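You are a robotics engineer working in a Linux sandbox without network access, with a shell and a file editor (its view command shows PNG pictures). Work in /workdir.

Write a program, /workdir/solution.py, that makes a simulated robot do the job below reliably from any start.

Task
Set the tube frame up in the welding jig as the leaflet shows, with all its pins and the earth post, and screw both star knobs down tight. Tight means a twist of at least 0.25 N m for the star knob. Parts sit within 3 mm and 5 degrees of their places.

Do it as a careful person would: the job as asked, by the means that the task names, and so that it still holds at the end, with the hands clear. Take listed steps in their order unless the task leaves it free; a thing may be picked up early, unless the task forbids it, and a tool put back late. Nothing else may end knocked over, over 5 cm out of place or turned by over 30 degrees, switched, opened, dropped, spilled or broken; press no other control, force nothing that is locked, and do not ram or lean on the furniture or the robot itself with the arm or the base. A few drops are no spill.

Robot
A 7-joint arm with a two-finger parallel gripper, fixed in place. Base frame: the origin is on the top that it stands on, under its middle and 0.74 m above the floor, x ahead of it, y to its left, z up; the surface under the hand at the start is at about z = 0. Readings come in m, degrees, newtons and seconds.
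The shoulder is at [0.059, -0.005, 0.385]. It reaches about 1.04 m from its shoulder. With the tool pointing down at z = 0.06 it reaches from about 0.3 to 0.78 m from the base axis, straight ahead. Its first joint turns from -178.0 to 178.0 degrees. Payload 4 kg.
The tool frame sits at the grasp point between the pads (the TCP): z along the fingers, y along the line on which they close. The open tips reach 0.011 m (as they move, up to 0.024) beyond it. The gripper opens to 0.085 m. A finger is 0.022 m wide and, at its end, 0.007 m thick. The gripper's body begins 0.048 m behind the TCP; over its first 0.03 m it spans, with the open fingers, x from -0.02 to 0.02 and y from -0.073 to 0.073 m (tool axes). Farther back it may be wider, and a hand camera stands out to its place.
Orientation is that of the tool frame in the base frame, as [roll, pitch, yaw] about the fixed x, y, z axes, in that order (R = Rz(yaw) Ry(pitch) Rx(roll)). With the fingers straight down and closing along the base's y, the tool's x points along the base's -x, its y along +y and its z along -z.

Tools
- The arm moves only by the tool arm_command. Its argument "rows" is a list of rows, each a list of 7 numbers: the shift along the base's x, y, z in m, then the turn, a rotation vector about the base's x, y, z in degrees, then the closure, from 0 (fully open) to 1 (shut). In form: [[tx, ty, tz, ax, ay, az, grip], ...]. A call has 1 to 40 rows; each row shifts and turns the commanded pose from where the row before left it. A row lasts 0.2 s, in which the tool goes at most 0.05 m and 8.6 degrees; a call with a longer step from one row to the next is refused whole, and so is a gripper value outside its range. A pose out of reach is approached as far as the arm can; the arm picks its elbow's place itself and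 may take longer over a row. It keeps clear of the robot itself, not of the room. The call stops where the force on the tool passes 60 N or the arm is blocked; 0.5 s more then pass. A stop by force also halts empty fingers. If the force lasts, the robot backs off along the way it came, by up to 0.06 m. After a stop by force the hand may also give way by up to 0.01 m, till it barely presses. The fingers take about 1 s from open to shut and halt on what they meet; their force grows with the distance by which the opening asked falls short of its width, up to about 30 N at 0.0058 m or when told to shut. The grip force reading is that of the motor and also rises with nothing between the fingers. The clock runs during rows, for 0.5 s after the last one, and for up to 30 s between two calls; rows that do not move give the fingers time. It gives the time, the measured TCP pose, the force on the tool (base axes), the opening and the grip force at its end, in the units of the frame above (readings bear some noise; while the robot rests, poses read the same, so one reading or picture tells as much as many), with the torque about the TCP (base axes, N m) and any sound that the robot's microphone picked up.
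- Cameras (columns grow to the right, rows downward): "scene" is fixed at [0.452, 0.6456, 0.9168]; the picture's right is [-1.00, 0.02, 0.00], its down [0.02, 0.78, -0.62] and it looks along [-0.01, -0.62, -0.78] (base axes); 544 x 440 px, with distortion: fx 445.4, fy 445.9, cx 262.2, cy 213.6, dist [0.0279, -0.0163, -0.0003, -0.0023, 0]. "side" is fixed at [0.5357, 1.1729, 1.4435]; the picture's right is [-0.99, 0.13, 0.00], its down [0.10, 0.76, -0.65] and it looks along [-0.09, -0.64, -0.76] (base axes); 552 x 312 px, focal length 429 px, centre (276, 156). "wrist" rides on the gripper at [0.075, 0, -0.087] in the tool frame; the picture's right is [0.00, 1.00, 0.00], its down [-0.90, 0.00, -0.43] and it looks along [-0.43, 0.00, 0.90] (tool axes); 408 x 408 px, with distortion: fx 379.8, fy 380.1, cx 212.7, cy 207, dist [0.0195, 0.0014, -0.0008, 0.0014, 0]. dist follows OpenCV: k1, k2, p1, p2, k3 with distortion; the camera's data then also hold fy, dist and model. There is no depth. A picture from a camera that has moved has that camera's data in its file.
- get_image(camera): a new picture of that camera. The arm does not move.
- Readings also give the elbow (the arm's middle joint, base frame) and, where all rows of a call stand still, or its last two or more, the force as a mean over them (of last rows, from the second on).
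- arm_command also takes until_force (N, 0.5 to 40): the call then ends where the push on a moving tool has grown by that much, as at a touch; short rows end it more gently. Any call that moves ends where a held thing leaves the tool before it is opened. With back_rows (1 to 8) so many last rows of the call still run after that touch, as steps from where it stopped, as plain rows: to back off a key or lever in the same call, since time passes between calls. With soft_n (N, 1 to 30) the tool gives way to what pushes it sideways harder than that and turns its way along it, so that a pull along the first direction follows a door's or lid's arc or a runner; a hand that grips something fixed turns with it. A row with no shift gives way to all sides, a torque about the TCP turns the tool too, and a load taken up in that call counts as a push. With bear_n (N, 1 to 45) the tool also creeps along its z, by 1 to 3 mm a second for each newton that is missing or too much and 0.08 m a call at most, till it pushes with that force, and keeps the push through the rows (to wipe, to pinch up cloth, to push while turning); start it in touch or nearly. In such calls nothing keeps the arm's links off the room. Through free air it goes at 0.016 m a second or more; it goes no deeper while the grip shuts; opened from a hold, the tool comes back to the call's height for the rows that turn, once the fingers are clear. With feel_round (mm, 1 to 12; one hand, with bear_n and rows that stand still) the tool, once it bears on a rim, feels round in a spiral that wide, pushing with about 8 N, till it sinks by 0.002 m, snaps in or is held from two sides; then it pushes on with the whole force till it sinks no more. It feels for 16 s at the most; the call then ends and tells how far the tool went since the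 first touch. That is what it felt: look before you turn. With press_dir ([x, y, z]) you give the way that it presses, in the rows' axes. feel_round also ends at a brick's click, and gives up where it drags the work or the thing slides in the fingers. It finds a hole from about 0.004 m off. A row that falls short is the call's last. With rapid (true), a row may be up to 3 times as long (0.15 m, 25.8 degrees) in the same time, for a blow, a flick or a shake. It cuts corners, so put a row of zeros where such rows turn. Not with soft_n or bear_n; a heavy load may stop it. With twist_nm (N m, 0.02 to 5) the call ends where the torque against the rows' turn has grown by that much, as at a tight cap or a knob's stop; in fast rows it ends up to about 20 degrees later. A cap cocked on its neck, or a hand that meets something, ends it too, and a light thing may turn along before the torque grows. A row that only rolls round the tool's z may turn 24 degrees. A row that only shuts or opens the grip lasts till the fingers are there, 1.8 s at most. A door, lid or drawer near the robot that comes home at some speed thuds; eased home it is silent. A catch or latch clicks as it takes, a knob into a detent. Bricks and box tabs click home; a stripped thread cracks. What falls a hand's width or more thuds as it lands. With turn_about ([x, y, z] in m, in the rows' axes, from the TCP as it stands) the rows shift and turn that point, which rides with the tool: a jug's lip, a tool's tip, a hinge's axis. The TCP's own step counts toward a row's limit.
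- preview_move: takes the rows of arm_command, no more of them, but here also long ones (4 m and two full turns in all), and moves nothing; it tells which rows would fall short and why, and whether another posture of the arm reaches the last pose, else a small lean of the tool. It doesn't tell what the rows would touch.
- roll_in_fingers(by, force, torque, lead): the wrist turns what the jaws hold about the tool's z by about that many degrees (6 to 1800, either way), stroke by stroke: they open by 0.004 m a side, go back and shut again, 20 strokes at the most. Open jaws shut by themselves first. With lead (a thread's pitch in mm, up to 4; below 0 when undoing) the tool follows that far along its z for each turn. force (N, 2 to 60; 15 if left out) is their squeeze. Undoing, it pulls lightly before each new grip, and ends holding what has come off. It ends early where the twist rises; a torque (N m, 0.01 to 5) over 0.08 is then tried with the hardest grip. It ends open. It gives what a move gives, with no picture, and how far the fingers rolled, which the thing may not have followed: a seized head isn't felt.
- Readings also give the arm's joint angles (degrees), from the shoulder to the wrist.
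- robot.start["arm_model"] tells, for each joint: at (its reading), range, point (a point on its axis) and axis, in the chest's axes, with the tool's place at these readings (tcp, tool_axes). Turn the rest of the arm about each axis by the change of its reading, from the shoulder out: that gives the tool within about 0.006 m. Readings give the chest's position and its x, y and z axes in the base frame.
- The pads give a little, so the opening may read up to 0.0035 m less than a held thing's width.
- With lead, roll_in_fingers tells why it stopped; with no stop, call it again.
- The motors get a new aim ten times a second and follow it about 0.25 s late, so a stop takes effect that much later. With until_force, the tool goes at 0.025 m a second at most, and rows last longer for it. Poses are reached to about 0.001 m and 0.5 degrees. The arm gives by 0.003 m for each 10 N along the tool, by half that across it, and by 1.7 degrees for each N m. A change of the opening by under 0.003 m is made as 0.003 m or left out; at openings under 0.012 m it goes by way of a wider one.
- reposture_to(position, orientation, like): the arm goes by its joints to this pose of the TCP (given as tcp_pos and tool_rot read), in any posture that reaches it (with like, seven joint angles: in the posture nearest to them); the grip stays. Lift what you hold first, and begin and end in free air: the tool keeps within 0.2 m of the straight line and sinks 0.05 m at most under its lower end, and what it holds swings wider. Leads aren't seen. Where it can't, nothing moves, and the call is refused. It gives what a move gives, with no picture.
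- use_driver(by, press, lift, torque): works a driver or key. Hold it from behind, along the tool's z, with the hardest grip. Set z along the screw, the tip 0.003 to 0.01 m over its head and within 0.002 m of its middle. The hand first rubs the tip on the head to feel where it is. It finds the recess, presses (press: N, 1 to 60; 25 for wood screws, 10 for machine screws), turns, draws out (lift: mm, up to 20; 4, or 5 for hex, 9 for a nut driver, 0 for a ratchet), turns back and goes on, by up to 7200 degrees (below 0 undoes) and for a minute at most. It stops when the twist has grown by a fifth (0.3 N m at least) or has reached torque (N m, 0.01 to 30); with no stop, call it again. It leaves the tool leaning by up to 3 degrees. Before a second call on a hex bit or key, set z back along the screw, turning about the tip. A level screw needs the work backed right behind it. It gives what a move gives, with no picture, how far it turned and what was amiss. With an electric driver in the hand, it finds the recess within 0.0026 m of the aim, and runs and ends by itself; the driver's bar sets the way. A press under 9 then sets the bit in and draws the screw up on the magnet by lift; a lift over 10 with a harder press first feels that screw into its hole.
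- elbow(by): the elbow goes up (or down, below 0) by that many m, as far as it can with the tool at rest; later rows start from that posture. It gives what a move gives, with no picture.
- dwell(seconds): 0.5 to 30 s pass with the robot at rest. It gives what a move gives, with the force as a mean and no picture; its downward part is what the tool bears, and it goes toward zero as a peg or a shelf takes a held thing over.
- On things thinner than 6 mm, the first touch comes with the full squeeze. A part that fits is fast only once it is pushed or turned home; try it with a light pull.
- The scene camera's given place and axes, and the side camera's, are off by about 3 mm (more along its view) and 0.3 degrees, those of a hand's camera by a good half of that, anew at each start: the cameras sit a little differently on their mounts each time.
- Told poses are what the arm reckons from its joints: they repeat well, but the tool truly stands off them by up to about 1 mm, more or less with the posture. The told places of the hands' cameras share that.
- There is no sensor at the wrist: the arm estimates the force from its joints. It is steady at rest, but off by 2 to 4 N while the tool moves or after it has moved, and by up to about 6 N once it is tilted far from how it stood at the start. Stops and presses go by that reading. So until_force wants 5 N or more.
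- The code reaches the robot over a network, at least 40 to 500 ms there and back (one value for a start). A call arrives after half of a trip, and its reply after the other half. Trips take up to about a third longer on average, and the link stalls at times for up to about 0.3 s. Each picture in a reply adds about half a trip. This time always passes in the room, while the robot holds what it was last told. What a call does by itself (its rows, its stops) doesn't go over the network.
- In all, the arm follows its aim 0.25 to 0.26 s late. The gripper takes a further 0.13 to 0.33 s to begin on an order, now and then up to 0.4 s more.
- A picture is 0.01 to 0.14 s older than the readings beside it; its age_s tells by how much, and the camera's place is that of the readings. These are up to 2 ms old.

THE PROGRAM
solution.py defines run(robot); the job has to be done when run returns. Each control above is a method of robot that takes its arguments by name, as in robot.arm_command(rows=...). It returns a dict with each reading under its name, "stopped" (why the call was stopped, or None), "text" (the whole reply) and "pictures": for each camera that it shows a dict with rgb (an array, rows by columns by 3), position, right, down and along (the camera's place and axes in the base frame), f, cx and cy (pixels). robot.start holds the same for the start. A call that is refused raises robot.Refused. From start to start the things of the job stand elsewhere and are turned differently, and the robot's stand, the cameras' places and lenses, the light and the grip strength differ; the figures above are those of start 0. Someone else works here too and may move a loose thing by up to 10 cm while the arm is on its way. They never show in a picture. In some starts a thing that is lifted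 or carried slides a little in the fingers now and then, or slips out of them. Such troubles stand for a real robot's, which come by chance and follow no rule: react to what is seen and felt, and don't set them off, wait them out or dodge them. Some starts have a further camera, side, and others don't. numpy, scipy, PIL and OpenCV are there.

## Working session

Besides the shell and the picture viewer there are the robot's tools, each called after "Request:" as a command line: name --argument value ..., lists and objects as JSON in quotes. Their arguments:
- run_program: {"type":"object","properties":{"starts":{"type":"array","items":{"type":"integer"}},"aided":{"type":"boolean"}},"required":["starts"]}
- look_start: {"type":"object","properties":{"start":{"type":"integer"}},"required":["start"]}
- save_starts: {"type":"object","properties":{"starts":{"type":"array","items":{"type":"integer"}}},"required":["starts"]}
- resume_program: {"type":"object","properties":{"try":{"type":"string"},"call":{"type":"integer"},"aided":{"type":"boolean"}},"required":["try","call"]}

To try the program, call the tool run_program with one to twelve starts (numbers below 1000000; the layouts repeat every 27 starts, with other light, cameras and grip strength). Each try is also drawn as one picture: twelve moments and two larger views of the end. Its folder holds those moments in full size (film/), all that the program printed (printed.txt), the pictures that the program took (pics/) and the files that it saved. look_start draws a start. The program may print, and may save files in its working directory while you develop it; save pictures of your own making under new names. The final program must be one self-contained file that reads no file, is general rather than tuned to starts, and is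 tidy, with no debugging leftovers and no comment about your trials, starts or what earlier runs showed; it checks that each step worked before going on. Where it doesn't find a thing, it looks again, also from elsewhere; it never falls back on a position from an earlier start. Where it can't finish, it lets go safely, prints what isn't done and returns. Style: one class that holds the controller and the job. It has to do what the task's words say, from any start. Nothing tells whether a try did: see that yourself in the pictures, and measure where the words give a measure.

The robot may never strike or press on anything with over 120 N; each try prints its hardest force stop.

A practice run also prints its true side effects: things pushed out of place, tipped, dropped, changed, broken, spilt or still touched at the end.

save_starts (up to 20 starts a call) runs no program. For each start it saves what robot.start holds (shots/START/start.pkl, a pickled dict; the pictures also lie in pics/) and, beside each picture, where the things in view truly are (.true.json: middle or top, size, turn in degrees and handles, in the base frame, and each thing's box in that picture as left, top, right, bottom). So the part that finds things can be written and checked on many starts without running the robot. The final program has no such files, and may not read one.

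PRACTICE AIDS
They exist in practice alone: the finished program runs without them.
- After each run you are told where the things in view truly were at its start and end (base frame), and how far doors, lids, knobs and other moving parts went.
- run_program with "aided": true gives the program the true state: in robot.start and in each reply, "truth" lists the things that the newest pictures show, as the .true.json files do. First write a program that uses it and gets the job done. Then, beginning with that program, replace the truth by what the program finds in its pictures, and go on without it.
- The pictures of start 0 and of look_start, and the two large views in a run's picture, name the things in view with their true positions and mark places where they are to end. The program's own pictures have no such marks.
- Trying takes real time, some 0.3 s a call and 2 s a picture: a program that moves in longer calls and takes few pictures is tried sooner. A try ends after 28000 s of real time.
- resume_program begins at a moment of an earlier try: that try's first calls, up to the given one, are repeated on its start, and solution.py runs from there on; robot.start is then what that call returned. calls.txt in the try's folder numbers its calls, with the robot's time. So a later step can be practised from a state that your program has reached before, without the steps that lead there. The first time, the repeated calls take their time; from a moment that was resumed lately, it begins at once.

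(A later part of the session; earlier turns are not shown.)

```bash
cd /workdir; cat src/c_move.py src/d_view.py src/e_fit.py
```

```text
    # ------------------------------------------------------------------ moving

    def note(self, reading, aim=None):
        """Keeps a reading, and the commanded pose where the arm has followed it."""
        self.reading = reading
        self.tool = pose(reading["tcp_pos"], *reading["tool_rot"][::-1])
        self.gap = reading["finger_gap"]
        followed = aim is not None and not reading["stopped"] and norm(aim[:3, 3] - self.tool[:3, 3]) < 0.008
        self.aim = aim if followed else self.tool
        return followed

    def command(self, rows, aim, **options):
        rows = [[float(value) for value in row] + [float(self.closure)] for row in rows]
        try:
            return self.note(self.robot.arm_command(rows=rows, **options), aim)
        except self.robot.Refused as refusal:
            raise Setback(f"a move was refused: {refusal}") from None

    def line(self, *goals, step=0.02, **options):
        """Moves in straight lines through some poses. Tells whether it got there without a stop."""
        rows = []
        for here, goal in itertools.pairwise((self.aim, *goals)):
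            shift, turn = goal[:3, 3] - here[:3, 3], turn_between(here, goal)
            count = min(40 // len(goals) - 1, math.ceil(max(norm(shift) / step, norm(turn) / 5, 1)))
            rows += [np.r_[shift, turn] / count] * count + [np.zeros(6)]
        return self.command(rows, goals[-1], **options)

    def feel_to(self, *goals, force=8):
        """Moves slowly through some poses, ending at a touch. Tells whether there was none."""
        return self.line(*goals, step=0.005, until_force=force)

    def travel(self, goal):
        """Goes to a pose in free air, by the joints, round whatever stands in the way."""
        barred = []
        while len(barred) < 5:
            here = np.array(self.reading["joint angles"])
            stops = []
            for stop in self.route(goal, barred):
                count = math.ceil(max(np.abs(stop - here) / (60, 60, 60, 60, 90, 60, 360)))
                stops += list(np.linspace(here, stop, max(count, 1) + 1)[1:])
                here = stop
            for tool, stop in zip(list(self.forward(stops)[0][:-1]) + [goal], stops):
                if not self.repose(tool, stop):
                    barred.append(stop)
                    break
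            else:
                return
        raise Setback("the arm found no way to the place")

    def repose(self, tool, joints):
        """One stretch of a way by the joints. Tells whether the robot took it."""
        angles = Rotation.from_matrix(tool[:3, :3]).as_euler("xyz", degrees=True)
        try:
            self.note(self.robot.reposture_to(position=tool[:3, 3].tolist(), orientation=angles.tolist(),
                                              like=joints.tolist()), tool)
        except self.robot.Refused:
            return False
        if self.reading["stopped"]:
            raise Setback(f"the arm was stopped: {self.reading['stopped']}")
        return True

    def set_gap(self, gap):
        self.closure = min(1.0, max(0.0, 1 - gap / FULL_GAP))
        self.command([np.zeros(6)], self.aim)

    # ------------------------------------------------------------------ pictures

    @staticmethod
    def told_camera(picture):
        camera = pose(picture["position"])
        axes = np.array([picture["right"], picture["down"], picture["along"]]).T
        camera[:3, :3] = Rotation.from_matrix(axes).as_matrix()
        return camera

    def make_view(self, picture, on_hand):
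        """A picture with its camera. A hand camera's view also keeps the tool's pose."""
        view = Record(rgb=np.asarray(picture["rgb"], np.float32), gap=self.gap, slopes=None, classes=None,
                      tool=self.tool if on_hand else None,
                      camera=self.tool @ self.mount if on_hand else self.told_camera(picture),
                      focal=np.array([picture["f"], picture.get("fy", picture["f"])]),
                      centre=np.array([picture["cx"], picture["cy"]]),
                      dist=np.array(picture.get("dist", np.zeros(5)), float))
        view.open = self.finger_mask(view)
        return view

    def snap(self, camera="wrist"):
        picture = self.robot.get_image(camera=camera)["pictures"][camera]
        return self.make_view(picture, camera == "wrist")

    @staticmethod
    def project(view, points, camera=None):
        """Pixels of points; those outside the lens's field land far off the picture."""
        local = carry(invert(view.camera if camera is None else camera), points)
        depth = np.maximum(local[..., 2], 1e-4)
        x, y = local[..., 0] / depth, local[..., 1] / depth
        k1, k2, p1, p2, k3 = view.dist
        r2 = np.minimum(x * x + y * y, 1.0)
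        swell = 1 + r2 * (k1 + r2 * (k2 + r2 * k3))
        bent = np.stack([x * swell + 2 * p1 * x * y + p2 * (r2 + 2 * x * x),
                         y * swell + p1 * (r2 + 2 * y * y) + 2 * p2 * x * y], -1)
        return (bent * view.focal + view.centre).clip(-5000, 5000)

    @staticmethod
    def cast(view, pixels, height):
        """Where the rays through pixels meet a level plane."""
        matrix = np.array([[view.focal[0], 0, view.centre[0]], [0, view.focal[1], view.centre[1]],
                           [0, 0, 1]])
        flat = cv2.undistortPoints(np.asarray(pixels, float).reshape(-1, 1, 2), matrix, view.dist)
        rays = np.c_[flat[:, 0], np.ones(len(flat))] @ view.camera[:3, :3].T
        eye = view.camera[:3, 3]
        return eye + rays * ((height - eye[2]) / np.minimum(rays[:, 2], -1e-6))[:, None]

    @staticmethod
    def sample(image, pixels, outside=0.0):
        """An image's values at pixels, given as rows x columns x 2."""
        pixels = pixels.astype(np.float32)
        return cv2.remap(image, pixels[..., 0], pixels[..., 1], cv2.INTER_LINEAR,
                         borderMode=cv2.BORDER_CONSTANT, borderValue=(outside,) * 4)

    @staticmethod
    def grid(frame, low, high, step, height):
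        """A level grid of points, rows along a frame's y and columns along its x."""
        x, y = np.meshgrid(np.arange(low[0], high[0], step), np.arange(low[1], high[1], step))
        points = carry(frame, np.stack([x, y, np.zeros_like(x)], -1))
        points[..., 2] = height
        return points

    def camera_at(self, target, distance, side, slant):
        """The tool pose whose camera looks at a target, slanted from above towards a bearing.

        The camera's bracket points towards that bearing too.
        """
        camera = pose(target, side, slant) @ pose((0, 0, distance), yaw=-90, roll=180)
        return camera @ invert(self.mount)

    @staticmethod
    def hidden(points, eye, solids):
        """Which points a solid hides from an eye."""
        shut = np.zeros(len(points), bool)
        for solid in solids:
            at_eye = (solid[:, :3] @ eye + solid[:, 3])[:, None]
            at_point = solid[:, :3] @ points.T + solid[:, 3:]
            if ((at_eye > 0) & (at_point > 0)).any(0).all():
                continue
            change = at_eye - at_point
            crossing = at_eye / np.where(np.abs(change) < 1e-12, 1e-12, change)
            enters = np.where(change > -1e-12, crossing, 0).max(0).clip(0, None)
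            leaves = np.where(change > -1e-12, 1, crossing).min(0).clip(None, 1)
            shut |= enters < leaves
        return shut

    def finger_boxes(self, gap):
        """The two fingers as boxes in the tool frame, each by its lowest and highest corner."""
        boxes = np.array([((-11, 0, -38), (11, 7.5, 0)), ((-8, 0, -38), (8, 14, -6)),
                          ((-15, 0, -52), (15, 32, -38)), ((-20, -12, -70), (20, 32, -52))])
        boxes = boxes * MM + (0, gap / 2, self.tip_reach(gap))
        return np.sort(np.vstack([boxes, boxes * (1, -1, 1)]), 1)

    def finger_solids(self, view):
        return [self.box(low, high, view.tool) for low, high in self.finger_boxes(view.gap)]

    def finger_mask(self, view):
        """1 where a picture shows the room, 0 where it shows the robot's fingers."""
        mask = np.ones(view.rgb.shape[:2], np.uint8)
        if view.tool is None:
            return mask
        for box in self.finger_boxes(view.gap):
            pixels = self.project(view, carry(view.tool, list(itertools.product(*box.T))))
            cv2.fillConvexPoly(mask, cv2.convexHull(np.round(pixels).astype(np.int32)), 0)
        return cv2.erode(mask, np.ones((9, 9) if self.calibrated else (19, 19)))

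    def in_sight(self, view, points, solids=(), masked=True):
        """Which points a view shows."""
        shape, points = points.shape[:-1], points.reshape(-1, 3)
        pixels = np.round(self.project(view, points)).astype(int)
        seen = ((pixels > 2) & (pixels < np.array(view.open.shape[::-1]) - 3)).all(1)
        if masked:
            seen[seen] = view.open[pixels[seen, 1], pixels[seen, 0]] > 0
        if seen.any():
            seen[seen] = ~self.hidden(points[seen], view.camera[:3, 3], solids)
        return seen.reshape(shape)

    def foresee(self, tool):
        """The view that the open hand would have at a tool pose, without its picture."""
        return Record(**{**vars(self.first_view), "tool": tool, "camera": tool @ self.mount})

    def vantages(self, target, distance, slants=(0, 12, -12, 25, -25), without=(), unlike=()):
        """Tool poses for a look at a target, the handiest first; not from directions used before."""
        options = list(itertools.product(range(0, 360, 20), slants))
        tools = np.array([self.camera_at(target, distance, *option) for option in options])
        fine = self.in_reach(tools)
        if fine.any():
            fine[fine] = self.clearance(tools[fine], self.moving_balls(), self.airspace()) > 0.022
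        solids = self.obstacles(without, False)
        round_it = target + 0.012 * np.array([heading(angle) for angle in range(0, 360, 60)])
        found = []
        for tool, (_, slant) in zip(tools[fine], np.array(options)[fine]):
            eye = (tool @ self.mount)[:3, 3]
            _, costs = self.easiest(tool, self.reading["joint angles"])
            if len(costs):
                cost = costs[0] + 0.12 * abs(slant - slants[0]) + 8 * self.hidden(round_it, eye, solids).mean()
                for other in unlike:
                    apart = math.degrees(norm(unit(eye - target) - unit(other.camera[:3, 3] - target)))
                    cost += 0.3 * max(0, 25 - apart)
                found.append((cost, tool))
        return [tool for _, tool in sorted(found, key=lambda entry: entry[0])]

    def look_from(self, tools):
        """A picture from the first of these tool poses that the arm gets to."""
        for tool in tools[:4]:
            try:
                self.travel(tool)
            except Setback:
                continue
            return self.snap()
        raise Setback("found no place to look from")

    # ------------------------------------------------------------------ the jig and the table

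    def spot_jig(self, views):
        """The jig's rough pose from the pattern of its yellow rings, or None."""
        step = 0.002
        points = self.grid(np.eye(4), (-0.4, -0.9), (0.9, 0.9), step, JIG_SIZE[2])
        flats = [self.sample(view.rgb, self.project(view, points)) for view in views]
        radius = np.hypot(*np.mgrid[-13:14, -13:14]) * step

        def ringed(image):
            ring, round_it, hole = [cv2.filter2D(image, -1, (mask / mask.sum()).astype(np.float32))
                                    for mask in ((radius > 0.0105) & (radius < 0.0165),
                                                 (radius > 0.02) & (radius < 0.025), radius < 0.007)]
            return ring - np.maximum(round_it, hole)

        yellow = np.max([ringed(flat[..., :2].mean(-1) - flat[..., 2]) for flat in flats], 0)
        red = np.max([ringed(flat[..., 0] - flat[..., 1]) for flat in flats], 0)
        peaks = (yellow == cv2.dilate(yellow, np.ones((15, 15)))) & (yellow > 12)
        rings = points[peaks][np.argsort(-yellow[peaks])[:12]]
        pattern = np.c_[np.vstack([OUTER_PINS, INNER_PINS]), np.zeros(8)]
        best, best_score = None, 5.0
        for (a, b), (c, d) in itertools.product(itertools.permutations(rings, 2),
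                                                itertools.combinations(pattern, 2)):
            if abs(norm(b - a) - norm(d - c)) > 0.008 or norm(d - c) < 0.19:
                continue
            jig = pose((a + b) / 2, bearing(b - a) - bearing(d - c)) @ pose(-(c + d) / 2)
            misses = norm(carry(jig, pattern)[:, None] - rings).min(1)
            cell = (carry(jig, [*EARTH_HOLE, 0]) - points[0, 0])[:2] / step
            redness = self.sample(red, cell[None, None])[0, 0]
            score = np.exp(-(misses / 0.006) ** 2).sum() + min(redness, 50) / 100
            if redness > 8 and score > best_score:
                best, best_score = jig, score
        return best

    def find_table(self, views):
        """The table top as a solid: the wood round the jig, squared to the jig."""
        step, low = 0.005, np.array([-1.1, -0.9])
        points = self.grid(self.jig.pose, low, -low, step, 0.0)
        wood = np.zeros(points.shape[:2], np.uint8)
        for view in views:
            red, green, blue = np.moveaxis(self.sample(view.rgb, self.project(view, points)), -1, 0)
            wood |= (red > green) & (green > 1.17 * blue) & (red > 1.4 * blue + 5)
        wood = cv2.morphologyEx(wood, cv2.MORPH_OPEN, np.ones((5, 5)))
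        _, labels, stats, _ = cv2.connectedComponentsWithStats(cv2.dilate(wood, np.ones((13, 13))))
        rows, columns = np.nonzero(wood & (labels == 1 + np.argmax(stats[1:, cv2.CC_STAT_AREA])))
        first, last = np.percentile(np.c_[columns, rows], (0.3, 99.7), axis=0) * step + low
        return self.box((*first, -1), (*last, 2), self.jig.pose)

    def on_table(self, points, margin=0.0):
        return (points @ self.table[2:6, :3].T + self.table[2:6, 3]).max(-1) < -margin

    def survey_poses(self, known=(), distance=0.46, slants=(0, 12, -12, 25, -25)):
        """Tool poses from which the hand camera sees what the known views leave of the table."""
        step = 0.02
        cells = self.grid(self.jig.pose, (-1.1, -0.9), (1.1, 0.9), step, 0.025)
        solids = self.furniture()
        wanted = self.on_table(cells, 0.02) & (norm(cells - self.shoulder * (1, 1, 0)) < 1.0)
        covers = self.distance(cells.reshape(1, -1, 3) + UP * 0.01, np.zeros(cells.size // 3), solids)
        wanted &= covers.reshape(wanted.shape) > 0.005

        def strike(view):
            rays = unit(view.camera[:3, 3] - cells)
            wanted[self.in_sight(view, cells, solids) & (rays[..., 2] > 0.8)] = False

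        for view in known:
            strike(view)
        found = []
        disc = cv2.getStructuringElement(cv2.MORPH_ELLIPSE, (19, 19)).astype(np.float32)
        for _ in range(24):
            gain = cv2.filter2D(wanted.astype(np.float32), -1, disc, borderType=cv2.BORDER_CONSTANT)
            if gain.max() < 9:
                break
            near = wanted & (norm(cells - cells.reshape(-1, 3)[np.argmax(gain)]) < 0.19)
            tools = self.vantages(cells[near].mean(0), distance, slants, self.things)
            before = wanted.sum()
            if tools:
                strike(self.foresee(tools[0]))
            if before - wanted.sum() >= 6:
                found.append(tools[:4])
            else:
                wanted &= ~near
        return sorted(found, key=lambda tools: bearing(tools[0][:3, 3] - self.shoulder))


    # ------------------------------------------------------------------ fitting shapes to pictures

    def contours(self, kind, eye):
        """Points and tangents of the edges that a thing shows to an eye, in its own frame."""
        def loop(points):
            return np.c_[points, unit(np.roll(points, -1, 0) - np.roll(points, 1, 0))]

        def circle(radius, z, centre=(0, 0), spacing=1.5 * MM):
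            angles = np.linspace(0, 2 * np.pi, max(16, int(2 * np.pi * radius / spacing)), False)
            return loop(np.c_[np.cos(angles), np.sin(angles), 0 * angles] * radius + (*centre, z))

        def stretch(a, b, spacing=1.5 * MM):
            count = min(40, int(norm(np.subtract(b, a)) / spacing))
            points = np.linspace(a, b, count + 2)[1:-1]
            return np.c_[points, np.tile(unit(np.subtract(b, a)), (count, 1))]

        def ring_of(corners):
            return [stretch(a, b) for a, b in zip(corners, np.roll(corners, -1, 0))]

        body = self.solids(kind, np.eye(4), min)
        if kind == "jig":
            edges = [circle(HOLE_RADIUS, 0, hole, 3 * MM) for hole in HOLES]
            edges += [circle(radius, 0, hole, 3 * MM) for radius in RING_RADII
                      for hole in np.vstack([OUTER_PINS, INNER_PINS, EARTH_HOLE])]
        elif kind == "knob":
            angles = np.linspace(0, 2 * np.pi, 84, False)
            radii = STAR_RADIUS - STAR_DEPTH * (1 - np.cos(angles * LOBES)) / 2
            star = np.c_[np.cos(angles), np.sin(angles), 0 * angles] * radii[:, None]
            (_, low), (_, high) = PROFILES[kind][-2:]
            edges = [loop(star + UP * low), loop(star + UP * high), circle(BORE_RADIUS, high, spacing=MM)]
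            body = [self.drum(STAR_RADIUS - STAR_DEPTH / 2, low, high)]
        elif kind in PROFILES:
            edges = [circle(radius, z) for radius, z in PROFILES[kind]]
            for (radius, low), (other, high) in itertools.pairwise(PROFILES[kind]):
                if radius == other and norm(eye[:2]) > 0.3 * abs(eye[2] - high) + radius:
                    for side in (-1, 1):
                        foot = radius * heading(bearing(eye) + side * math.degrees(math.acos(radius / norm(eye[:2]))))
                        edges.append(stretch(foot + UP * low, foot + UP * high))
        elif kind == "leaflet":
            edges = ring_of(np.c_[np.array([-1, 1, 1, -1]) * EASEL_WIDTH / 2, EASEL[[5, 5, 4, 4]]])
            body = []
        else:
            height = BLOCKS[kind][2]
            corners = np.c_[self.outline(kind), np.zeros(4)]
            edges = ring_of(corners + UP * height)
            for side in edges[::2] if kind in TUBES else []:
                side[:, 2] -= TUBE_CORNER
                body = []
            holes = {"bar": [(0, 0)], "rack": RACK_HOLES}.get(kind, [])
            edges += [circle(BORE_RADIUS if kind == "bar" else HOLE_RADIUS, height, hole, MM) for hole in holes]
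        edges = np.vstack(edges)
        edges = edges[~self.hidden(edges[:, :3], eye, [solid + (0, 0, 0, 0.5 * MM) for solid in body])]
        return edges[:, :3], edges[:, 3:]

    def shown_edges(self, view, kind, frame, solids=(), held=False):
        """A thing's edge points that a view shows, in its own frame, and their normals in the picture."""
        points, tangents = self.contours(kind, carry(invert(frame), view.camera[:3, 3]))
        if held:
            seen = self.in_sight(view, carry(frame, points), self.finger_solids(view), masked=False)
        else:
            seen = self.in_sight(view, carry(frame, points), solids)
        points, tangents = points[seen], tangents[seen]
        along = unit(self.project(view, carry(frame, points + 1e-4 * tangents))
                     - self.project(view, carry(frame, points)))
        return points, along[:, ::-1] * (1, -1)

    def edge_strength(self, view, pixels, normals):
        """How strongly the colour changes across edges, at pixels given as edges x trials x 2."""
        if view.slopes is None:
            smooth = cv2.GaussianBlur(view.rgb, (0, 0), 0.7)
            view.slopes = [cv2.Scharr(smooth, -1, *way, scale=1 / 32) for way in ((1, 0), (0, 1))]
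        by_x, by_y = [self.sample(slope, pixels) for slope in view.slopes]
        x, y = normals.T[:, :, None, None]
        return (norm(by_x * x + by_y * y) - 0.7 * norm(by_y * x - by_x * y)).clip(0, None)

    def likeness(self, kind, frames, views, solids=(), held=False):
        """For poses near the middle one, the share of a thing's edges that the views bear out."""
        frames = np.asarray(frames).reshape(-1, 4, 4)
        total, count = np.zeros(len(frames)), 0
        for view in views:
            points, normals = self.shown_edges(view, kind, frames[len(frames) // 2], solids, held)
            if len(points):
                moved = np.einsum("fij,pj->pfi", frames[:, :3, :3], points) + frames[:, :3, 3]
                strength = self.edge_strength(view, self.project(view, moved), normals)
                total += (strength / (strength + 8)).sum(0)
                count += len(points)
        return total / (count + 10)

    def edge_equations(self, view, kind, frame, reach, solids=(), held=False):
        """Normal equations for the twist that lays a thing's edges on those in a picture."""
        points, normals = self.shown_edges(view, kind, frame, solids, held)
        if len(points) < 8:
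            return np.zeros((6, 6)), np.zeros(6)
        pixels = self.project(view, carry(frame, points))
        offsets = np.arange(-2 * reach - 1, 2 * reach + 1.01, 0.5)
        trials = pixels[:, None] + offsets[:, None] * normals[:, None]
        strength = self.edge_strength(view, trials, normals)
        strength = cv2.GaussianBlur(strength, (5, 1), 1.0)
        left, middle, right = strength[:, :-2], strength[:, 1:-1], strength[:, 2:]
        merit = (middle >= left) * (middle > right) * middle / (middle + 12)
        rows, best = np.arange(len(points)), np.argmax(merit * np.exp(-(offsets[1:-1] / reach) ** 2 / 2), 1)
        left, middle, right = left[rows, best], middle[rows, best], right[rows, best]
        misses = offsets[best + 1] + 0.25 * (right - left) / np.maximum(2 * middle - left - right, 1e-3)
        weights = (merit[rows, best] > 0) * middle ** 2 / (middle ** 2 + 36) / (1 + (misses / (0.6 * reach)) ** 2) ** 2
        misses = np.where(weights > 0, misses, 0)
        slopes = np.array([((self.project(view, carry(frame @ twisted(step), points)) - pixels) * normals).sum(1)
                           for step in np.eye(6) * 1e-5]) * 1e5
        return (slopes * weights) @ slopes.T, (slopes * weights) @ misses

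    def fit(self, kind, frame, views, loose, solids=(), held=False, reaches=(3, 2, 1.5, 1, 1), expected=None):
        """The pose near a given one, within a leeway of the expected one, that fits the views best."""
        start = frame if expected is None else expected
        for reach in reaches:
            matrix, vector = loose, -loose @ twist_of(invert(start) @ frame)
            for view in views:
                more = self.edge_equations(view, kind, frame, reach, solids, held)
                matrix, vector = matrix + more[0], vector + more[1]
            frame = frame @ twisted(np.linalg.solve(matrix, vector))
        return frame

    def best_shift(self, kind, frame, views, span, step, solids=(), held=False):
        """The level shift of a pose, up to a span, at which the views bear out most edges."""
        steps = np.arange(-round(span / step), round(span / step) + 1) * step
        frames = [shifted(frame, (x, y, 0)) for x in steps for y in steps]
        return frames[int(np.argmax(self.likeness(kind, frames, views, solids, held)))]

    def calibrate(self, views):
        """Finds the jig's pose and how the hand camera sits on its mount, from views of the holes."""
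        for _ in range(3):
            matrix = block_diag(leeway(20, 20, 5, 0, 0, 5), leeway(2, 2, 2, 0.3, 0.3, 0.3))
            vector = -matrix @ np.r_[np.zeros(6), twist_of(invert(self.told_mount) @ self.mount)]
            for view in views:
                if len(self.shown_edges(view, "jig", self.jig.pose)[0]) < 200:
                    continue
                seen = self.best_shift("jig", self.jig.pose, [view], 0.008, 0.001)
                seen = self.fit("jig", seen, [view], leeway(5, 5, 5, 1, 1, 1), reaches=(2, 1.5, 1, 1))
                sureness = self.edge_equations(view, "jig", seen, 1)[0] + np.eye(6)
                arm = leeway(0.4, 0.4, 0.4, 0.05, 0.05, 0.05, invert(self.jig.pose) @ view.tool)
                spread = np.linalg.inv(sureness) + np.linalg.inv(arm)
                effect = np.c_[np.eye(6), -adjoint(invert(self.jig.pose) @ view.camera)]
                weighed = effect.T @ np.linalg.inv(spread)
                matrix += weighed @ effect
                vector += weighed @ twist_of(invert(self.jig.pose) @ seen)
            change = np.linalg.solve(matrix, vector)
            self.jig.pose = self.jig.pose @ twisted(change[:6])
            self.mount = self.mount @ twisted(change[6:])
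            for view in views:
                view.camera = view.tool @ self.mount
        self.level = self.jig.pose[2, 3] - JIG_SIZE[2]
        self.calibrated = True
        for view in views:
            view.open = self.finger_mask(view)
```

```bash
cd /workdir; cat src/f_find.py
```

```text
    # ------------------------------------------------------------------ finding things

    @staticmethod
    def tints(view):
        """For each pixel: log ratios of blue to red and of green to red, and the red itself."""
        red, green, blue = np.moveaxis(cv2.GaussianBlur(view.rgb, (0, 0), 0.6) + 8, -1, 0)
        return np.stack([np.log(blue / red), np.log(green / red), red], -1)

    def table_pixels(self, view, solids):
        """Which pixels of a view show the table's plane, with no finger or solid before it."""
        height, width = view.open.shape
        pixels = np.stack(np.meshgrid(np.arange(0.5, width, 2), np.arange(0.5, height, 2)), -1)
        points = self.cast(view, pixels, self.level + 0.001)
        bare = self.on_table(points) & ~self.hidden(points, view.camera[:3, 3], solids)
        bare = cv2.resize(bare.reshape(pixels.shape[:2]).astype(np.uint8), (width, height))
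        return (cv2.erode(bare, np.ones((3, 3))) & view.open).astype(np.float32)

    def learn_wood(self, views):
        solids = self.obstacles()
        tints = np.vstack([self.tints(view)[self.table_pixels(view, solids) > 0] for view in views])
        self.wood = np.median(tints[tints[:, 0] < np.percentile(tints[:, 0], 80)], 0)

    def classify(self, view):
        """For each pixel, from 0 to 1: how far it is neutral, blue, copper, and anything but wood."""
        if view.classes is None:
            cool, green, red = np.moveaxis(self.tints(view) - self.wood * (1, 1, 0), -1, 0)
            wood = (np.abs(cool) < 0.15) & (view.open > 0)
            shade = red / (np.median(red[wood]) if wood.mean() > 0.03 else self.wood[2])

            def ramp(values, zero, one):
                return ((values - zero) / (one - zero)).clip(0, 1)

            blue, copper = ramp(cool, 0.85, 1.15), ramp(-green, 0.13, 0.25)
            neutral = np.maximum(ramp(cool, 0.13, 0.33), ramp(shade, 0.4, 0.3)) * (1 - blue)
            view.classes = np.float32([neutral, blue, copper, np.max([neutral, blue, copper], 0)])
        return view.classes

    def section(self, views, masks, points, colour):
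        """The views' evidence for a colour at points in space, from -1 (against) to 1."""
        total, weights = 0, 0
        for view, mask in zip(views, masks):
            pixels, rays = self.project(view, points), view.camera[:3, 3] - points
            weight = self.sample(mask, pixels) * unit(rays)[..., 2] ** 8 * (0.4 / norm(rays)) ** 2
            total = total + weight * (2 * self.sample(self.classify(view)[colour], pixels) - 1)
            weights = weights + weight
        return ((total - 0.003) / (weights + 0.01)).astype(np.float32)

    def resting(self, kind, attitude):
        """A thing's pose in a level frame on the surface under its middle."""
        if kind not in ATTITUDES:
            return np.eye(4)
        pitch, (girth, height) = ATTITUDES[kind][attitude][0], PROFILES[kind].max(0)
        return pose((0, 0, girth if attitude == "lying" else height / 2), pitch=pitch) @ pose((0, 0, -height / 2))

    def template(self, kind, attitude, yaw, step):
        """A kernel that is positive on what shows of a thing from above and negative round it."""
        if kind in ATTITUDES:
            half = np.array(ATTITUDES[kind][attitude][2:]) * MM
        else:
            half = BLOCKS[kind][:2] / 2 if kind in BLOCKS else np.array([EASEL_WIDTH, EASEL[1, 0]]) / 2
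        cells = math.ceil((norm(half) + 6 * step) / step)
        points = np.stack(np.meshgrid(*[np.arange(-cells, cells + 1) * step] * 2), -1)
        x, y = np.moveaxis(points @ pose(yaw=yaw)[:2, :2], -1, 0)
        beside, beyond = np.abs(y) - half[1], np.abs(x) - half[0]
        if kind == "rack":
            beside = beyond = norm(np.stack([x, y], -1)[:, :, None] - RACK_HOLES).min(-1) - HOLE_RADIUS + step
        elif kind in MITRED:
            beyond = (beyond + half[1] - y) / math.sqrt(2)
        elif half[0] == half[1]:
            beside = beyond = np.hypot(x, y) - half[0]
        outside = np.maximum(beside, beyond)
        band = (outside > 1.5 * step) & (outside < 5 * step)
        inside, ends = outside < 0, band & (beside < 0)
        rim = band / band.sum()
        if ends.any():
            rim = (rim + ends / ends.sum()) / 2
        return ((inside / inside.sum() - rim) / 2).astype(np.float32)

    def sightings(self, kind, views, masks, centre, span, count):
        """Likely poses of a kind of thing on the table near a place, with scores, the best first."""
        step = 0.005 if kind == "leaflet" else 0.002
        colour = {"bar": BLUE, "post": COPPER, "rack": FOREIGN, "leaflet": FOREIGN}.get(kind, NEUTRAL)
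        found = []
        for attitude in ATTITUDES.get(kind, ["upright"]):
            if kind in ATTITUDES:
                height, turns = ATTITUDES[kind][attitude][1] * MM, range(0, 180 if attitude == "lying" else 1, 15)
            else:
                height, turns = BLOCKS.get(kind, EASEL[0])[-1], range(0, 360 if kind in MITRED else 180, 3)
            points = self.grid(centre, -np.array(span), span, step, self.level + height)
            evidence = self.section(views, masks, points, colour)
            best, best_turn = np.full(evidence.shape, -9, np.float32), np.zeros(evidence.shape)
            for turn in turns:
                score = cv2.filter2D(evidence, -1, self.template(kind, attitude, turn, step),
                                     borderType=cv2.BORDER_CONSTANT)
                best_turn[score > best] = turn
                best = np.maximum(best, score)
            peaks = (best == cv2.dilate(best, np.ones((11, 11)))) & (best > 0.3)
            for index in np.argsort(-best[peaks])[:count]:
                place = points[peaks][index] - UP * height
                base = pose(place, bearing(centre[:, 0]) + best_turn[peaks][index])
                found.append(self.settle(kind, attitude, base, views))
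                found[-1].score += best[peaks][index]
        return sorted(found, key=lambda sighting: -sighting.score)

    def settle(self, kind, attitude, base, views):
        """Fits a thing that rests on a level frame to the views that show it."""
        solids = self.furniture()
        turns = [0]
        if kind == "leaflet":
            away = (base[:3, 3] - self.jig.pose[:3, 3]) @ base[:3, 1] > 0
            base = base @ pose(yaw=0 if away else 180) @ pose((0, -EASEL[1, 0] / 2))
            solids = self.stand()
        elif attitude == "lying":
            turns = [0, 180]
        elif kind == "knob":
            turns = np.arange(4) * 90 / LOBES
        views = [view for view in views if self.in_sight(view, carry(base, self.skin(kind)), solids).any()]
        rest = self.resting(kind, attitude)
        loose = leeway(5, 5, 0, 0, 0, 8, invert(rest))
        span = 0.03 if kind == "leaflet" else 0.006
        best = None
        for turn in turns:
            frame = self.best_shift(kind, base @ pose(yaw=turn) @ rest, views, span, span / 5, solids)
            frame = self.fit(kind, frame, views, loose, solids)
            edges = self.likeness(kind, frame, views, solids)[0]
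            if best is None or edges > best.score:
                best = new_thing(kind, frame, attitude, 0.01 if kind == "leaflet" else 0.0015, edges)
        return best

    def overlap(self, thing, other):
        """Whether two things would take up the same room."""
        if norm(thing.pose[:3, 3] - other.pose[:3, 3]) > 0.4:
            return False
        for a, b in ((thing, other), (other, thing)):
            skin = self.skin(a.kind)
            core = carry(a.pose, np.vstack([skin, (skin + skin.mean(0)) / 2]))
            if self.distance(core[None], np.zeros(len(core)), self.solids(b.kind, b.pose), False).min() < -0.003:
                return True
        return False

    def seat_in_rack(self, thing, views):
        """Refits a pin or post that was seen over one of the rack's holes as standing in it."""
        for rack in [other for other in self.things if other.kind == "rack"]:
            holes = carry(rack.pose, np.c_[RACK_HOLES, np.full(len(RACK_HOLES), BLOCKS["rack"][2] - SHANK)])
            apart = norm((holes - thing.pose[:3, 3])[:, :2])
            if thing.kind in ("pin", "post") and thing.attitude != "lying" and apart.min() < 0.008:
                blob = thing.score - self.likeness(thing.kind, thing.pose, views, self.furniture())[0]
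                seated = self.settle(thing.kind, "upright", pose(holes[np.argmin(apart)]), views)
                seated.score, seated.racked = seated.score + blob, True
                return seated
        return thing

    def take_stock(self, views, wanted, near=None, within=None):
        """Finds up to so many things of each kind on the table, apart from those already known."""
        if near is None:
            centre, span = self.jig.pose, np.abs(self.table[[3, 4], 3] + self.table[[3, 4], :3] @ self.jig.pose[:3, 3]) + 0.06
        else:
            centre, span = pose(near), np.full(2, within)
        masks = [self.table_pixels(view, self.furniture()) for view in views]
        found = [self.seat_in_rack(sighting, views) for kind, count in wanted.items()
                 for sighting in self.sightings(kind, views, masks, centre, span, count + 3)]
        taken = []
        for thing in sorted(found, key=lambda sighting: -sighting.score):
            others = [other for other in self.things + taken if not (thing.racked and other.kind == "rack")]
            room_for_more = sum(other.kind == thing.kind for other in taken) < wanted[thing.kind]
            sure = thing.score > (0.95 if thing.kind in ("pin", "knob", "long", "short", "cross") else 0.75)
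            if sure and room_for_more and not any(self.overlap(thing, other) for other in others):
                taken.append(thing)
        return taken

    def look_round(self, poses):
        views = []
        for tools in poses:
            try:
                views.append(self.look_from(tools))
            except Setback:
                continue
        return views

    def find_jig(self):
        """Looks for the jig in front of the robot, then to either side."""
        views = []
        for side in (0, 35, -35, 70, -70):
            target = self.shoulder * (1, 1, 0) + heading(side) * 0.3
            views += self.look_round([[self.camera_at(target, 0.48, side, 12)]])
            found = self.spot_jig(views) if views else None
            if found is not None:
                self.jig = new_thing("jig", found)
                return views
        raise Setback("the jig was not found")

    def survey(self):
        """Finds the jig, the table, the leaflet, the rack and the parts."""
        views = self.find_jig()
        scene = self.make_view(self.robot.start["pictures"]["scene"], False)
        self.table = self.find_table([scene] + views)
        behind = new_thing("unseen", shifted(self.jig.pose, -UP * JIG_SIZE[2]))
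        self.things = [self.jig, behind]
        views += self.look_round(self.survey_poses(views))
        self.things = [self.jig]
        self.calibrate(views)
        self.learn_wood(views)
        self.things += self.take_stock(views, {"leaflet": 1}) or [behind]
        middle = self.jig.pose[:3, 3]
        out = bearing(middle - self.shoulder)
        slanted = self.look_round([[self.camera_at(middle + heading(out) * 0.04, 0.26, out + side + more, 27)
                                    for more in (0, -side / 4)] for side in (110, 0, -110)])
        views += slanted
        self.calibrate(views)
        self.things += self.take_stock(views, {"rack": 1})
        self.things += self.take_stock(views, PARTS)
        return views

    def relocate(self, thing, view, within):
        """Updates a part from a view that should show it near its known place. Tells whether it did."""
        known, base = self.things, self.base_of(thing)
        self.things = [other for other in known if other is not thing]
        found = self.take_stock([view], {thing.kind: 1}, base[:3, 3], within + norm(self.skin(thing.kind)).max())
        self.things = known
        unmoved = self.settle(thing.kind, thing.attitude, base, [view])
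        unmoved.racked = thing.racked
        if unmoved.score > 0.42:
            unmoved.score += 0.7
            found.append(unmoved)
        if found:
            vars(thing).update(vars(max(found, key=lambda sighting: sighting.score)))
        return bool(found)

    def missing(self, counts):
        """How many things of each kind are not accounted for."""
        known = [thing.kind for thing in self.things + [self.held] if thing]
        return {kind: count - known.count(kind) for kind, count in counts.items() if count > known.count(kind)}

    def review(self, views):
        """Replaces what is known of the loose things in full view by what the views show."""
        solids = self.furniture()

        def shown(thing):
            top = carry(thing.pose, self.skin(thing.kind)) * (1, 1, 0) + UP * (self.level + 0.025)
            return any(self.in_sight(view, top, solids).all() for view in views)

        self.things = [thing for thing in self.things if thing.seat or thing.kind not in (*PARTS, "rack") or not shown(thing)]
        for counts in ({"rack": 1}, PARTS):
            self.things += self.take_stock(views, self.missing(counts))

    def look_again(self, place):
        """Looks down on a place from two directions and updates what is known of the things there."""
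        target, views = np.array([*place[:2], self.level + 0.02]), []
        for distance in (0.44, 0.36, 0.3):
            if len(views) < 2:
                views += self.look_round([self.vantages(target, distance, without=self.things, unlike=views)])
        self.review(views)
        return views
```

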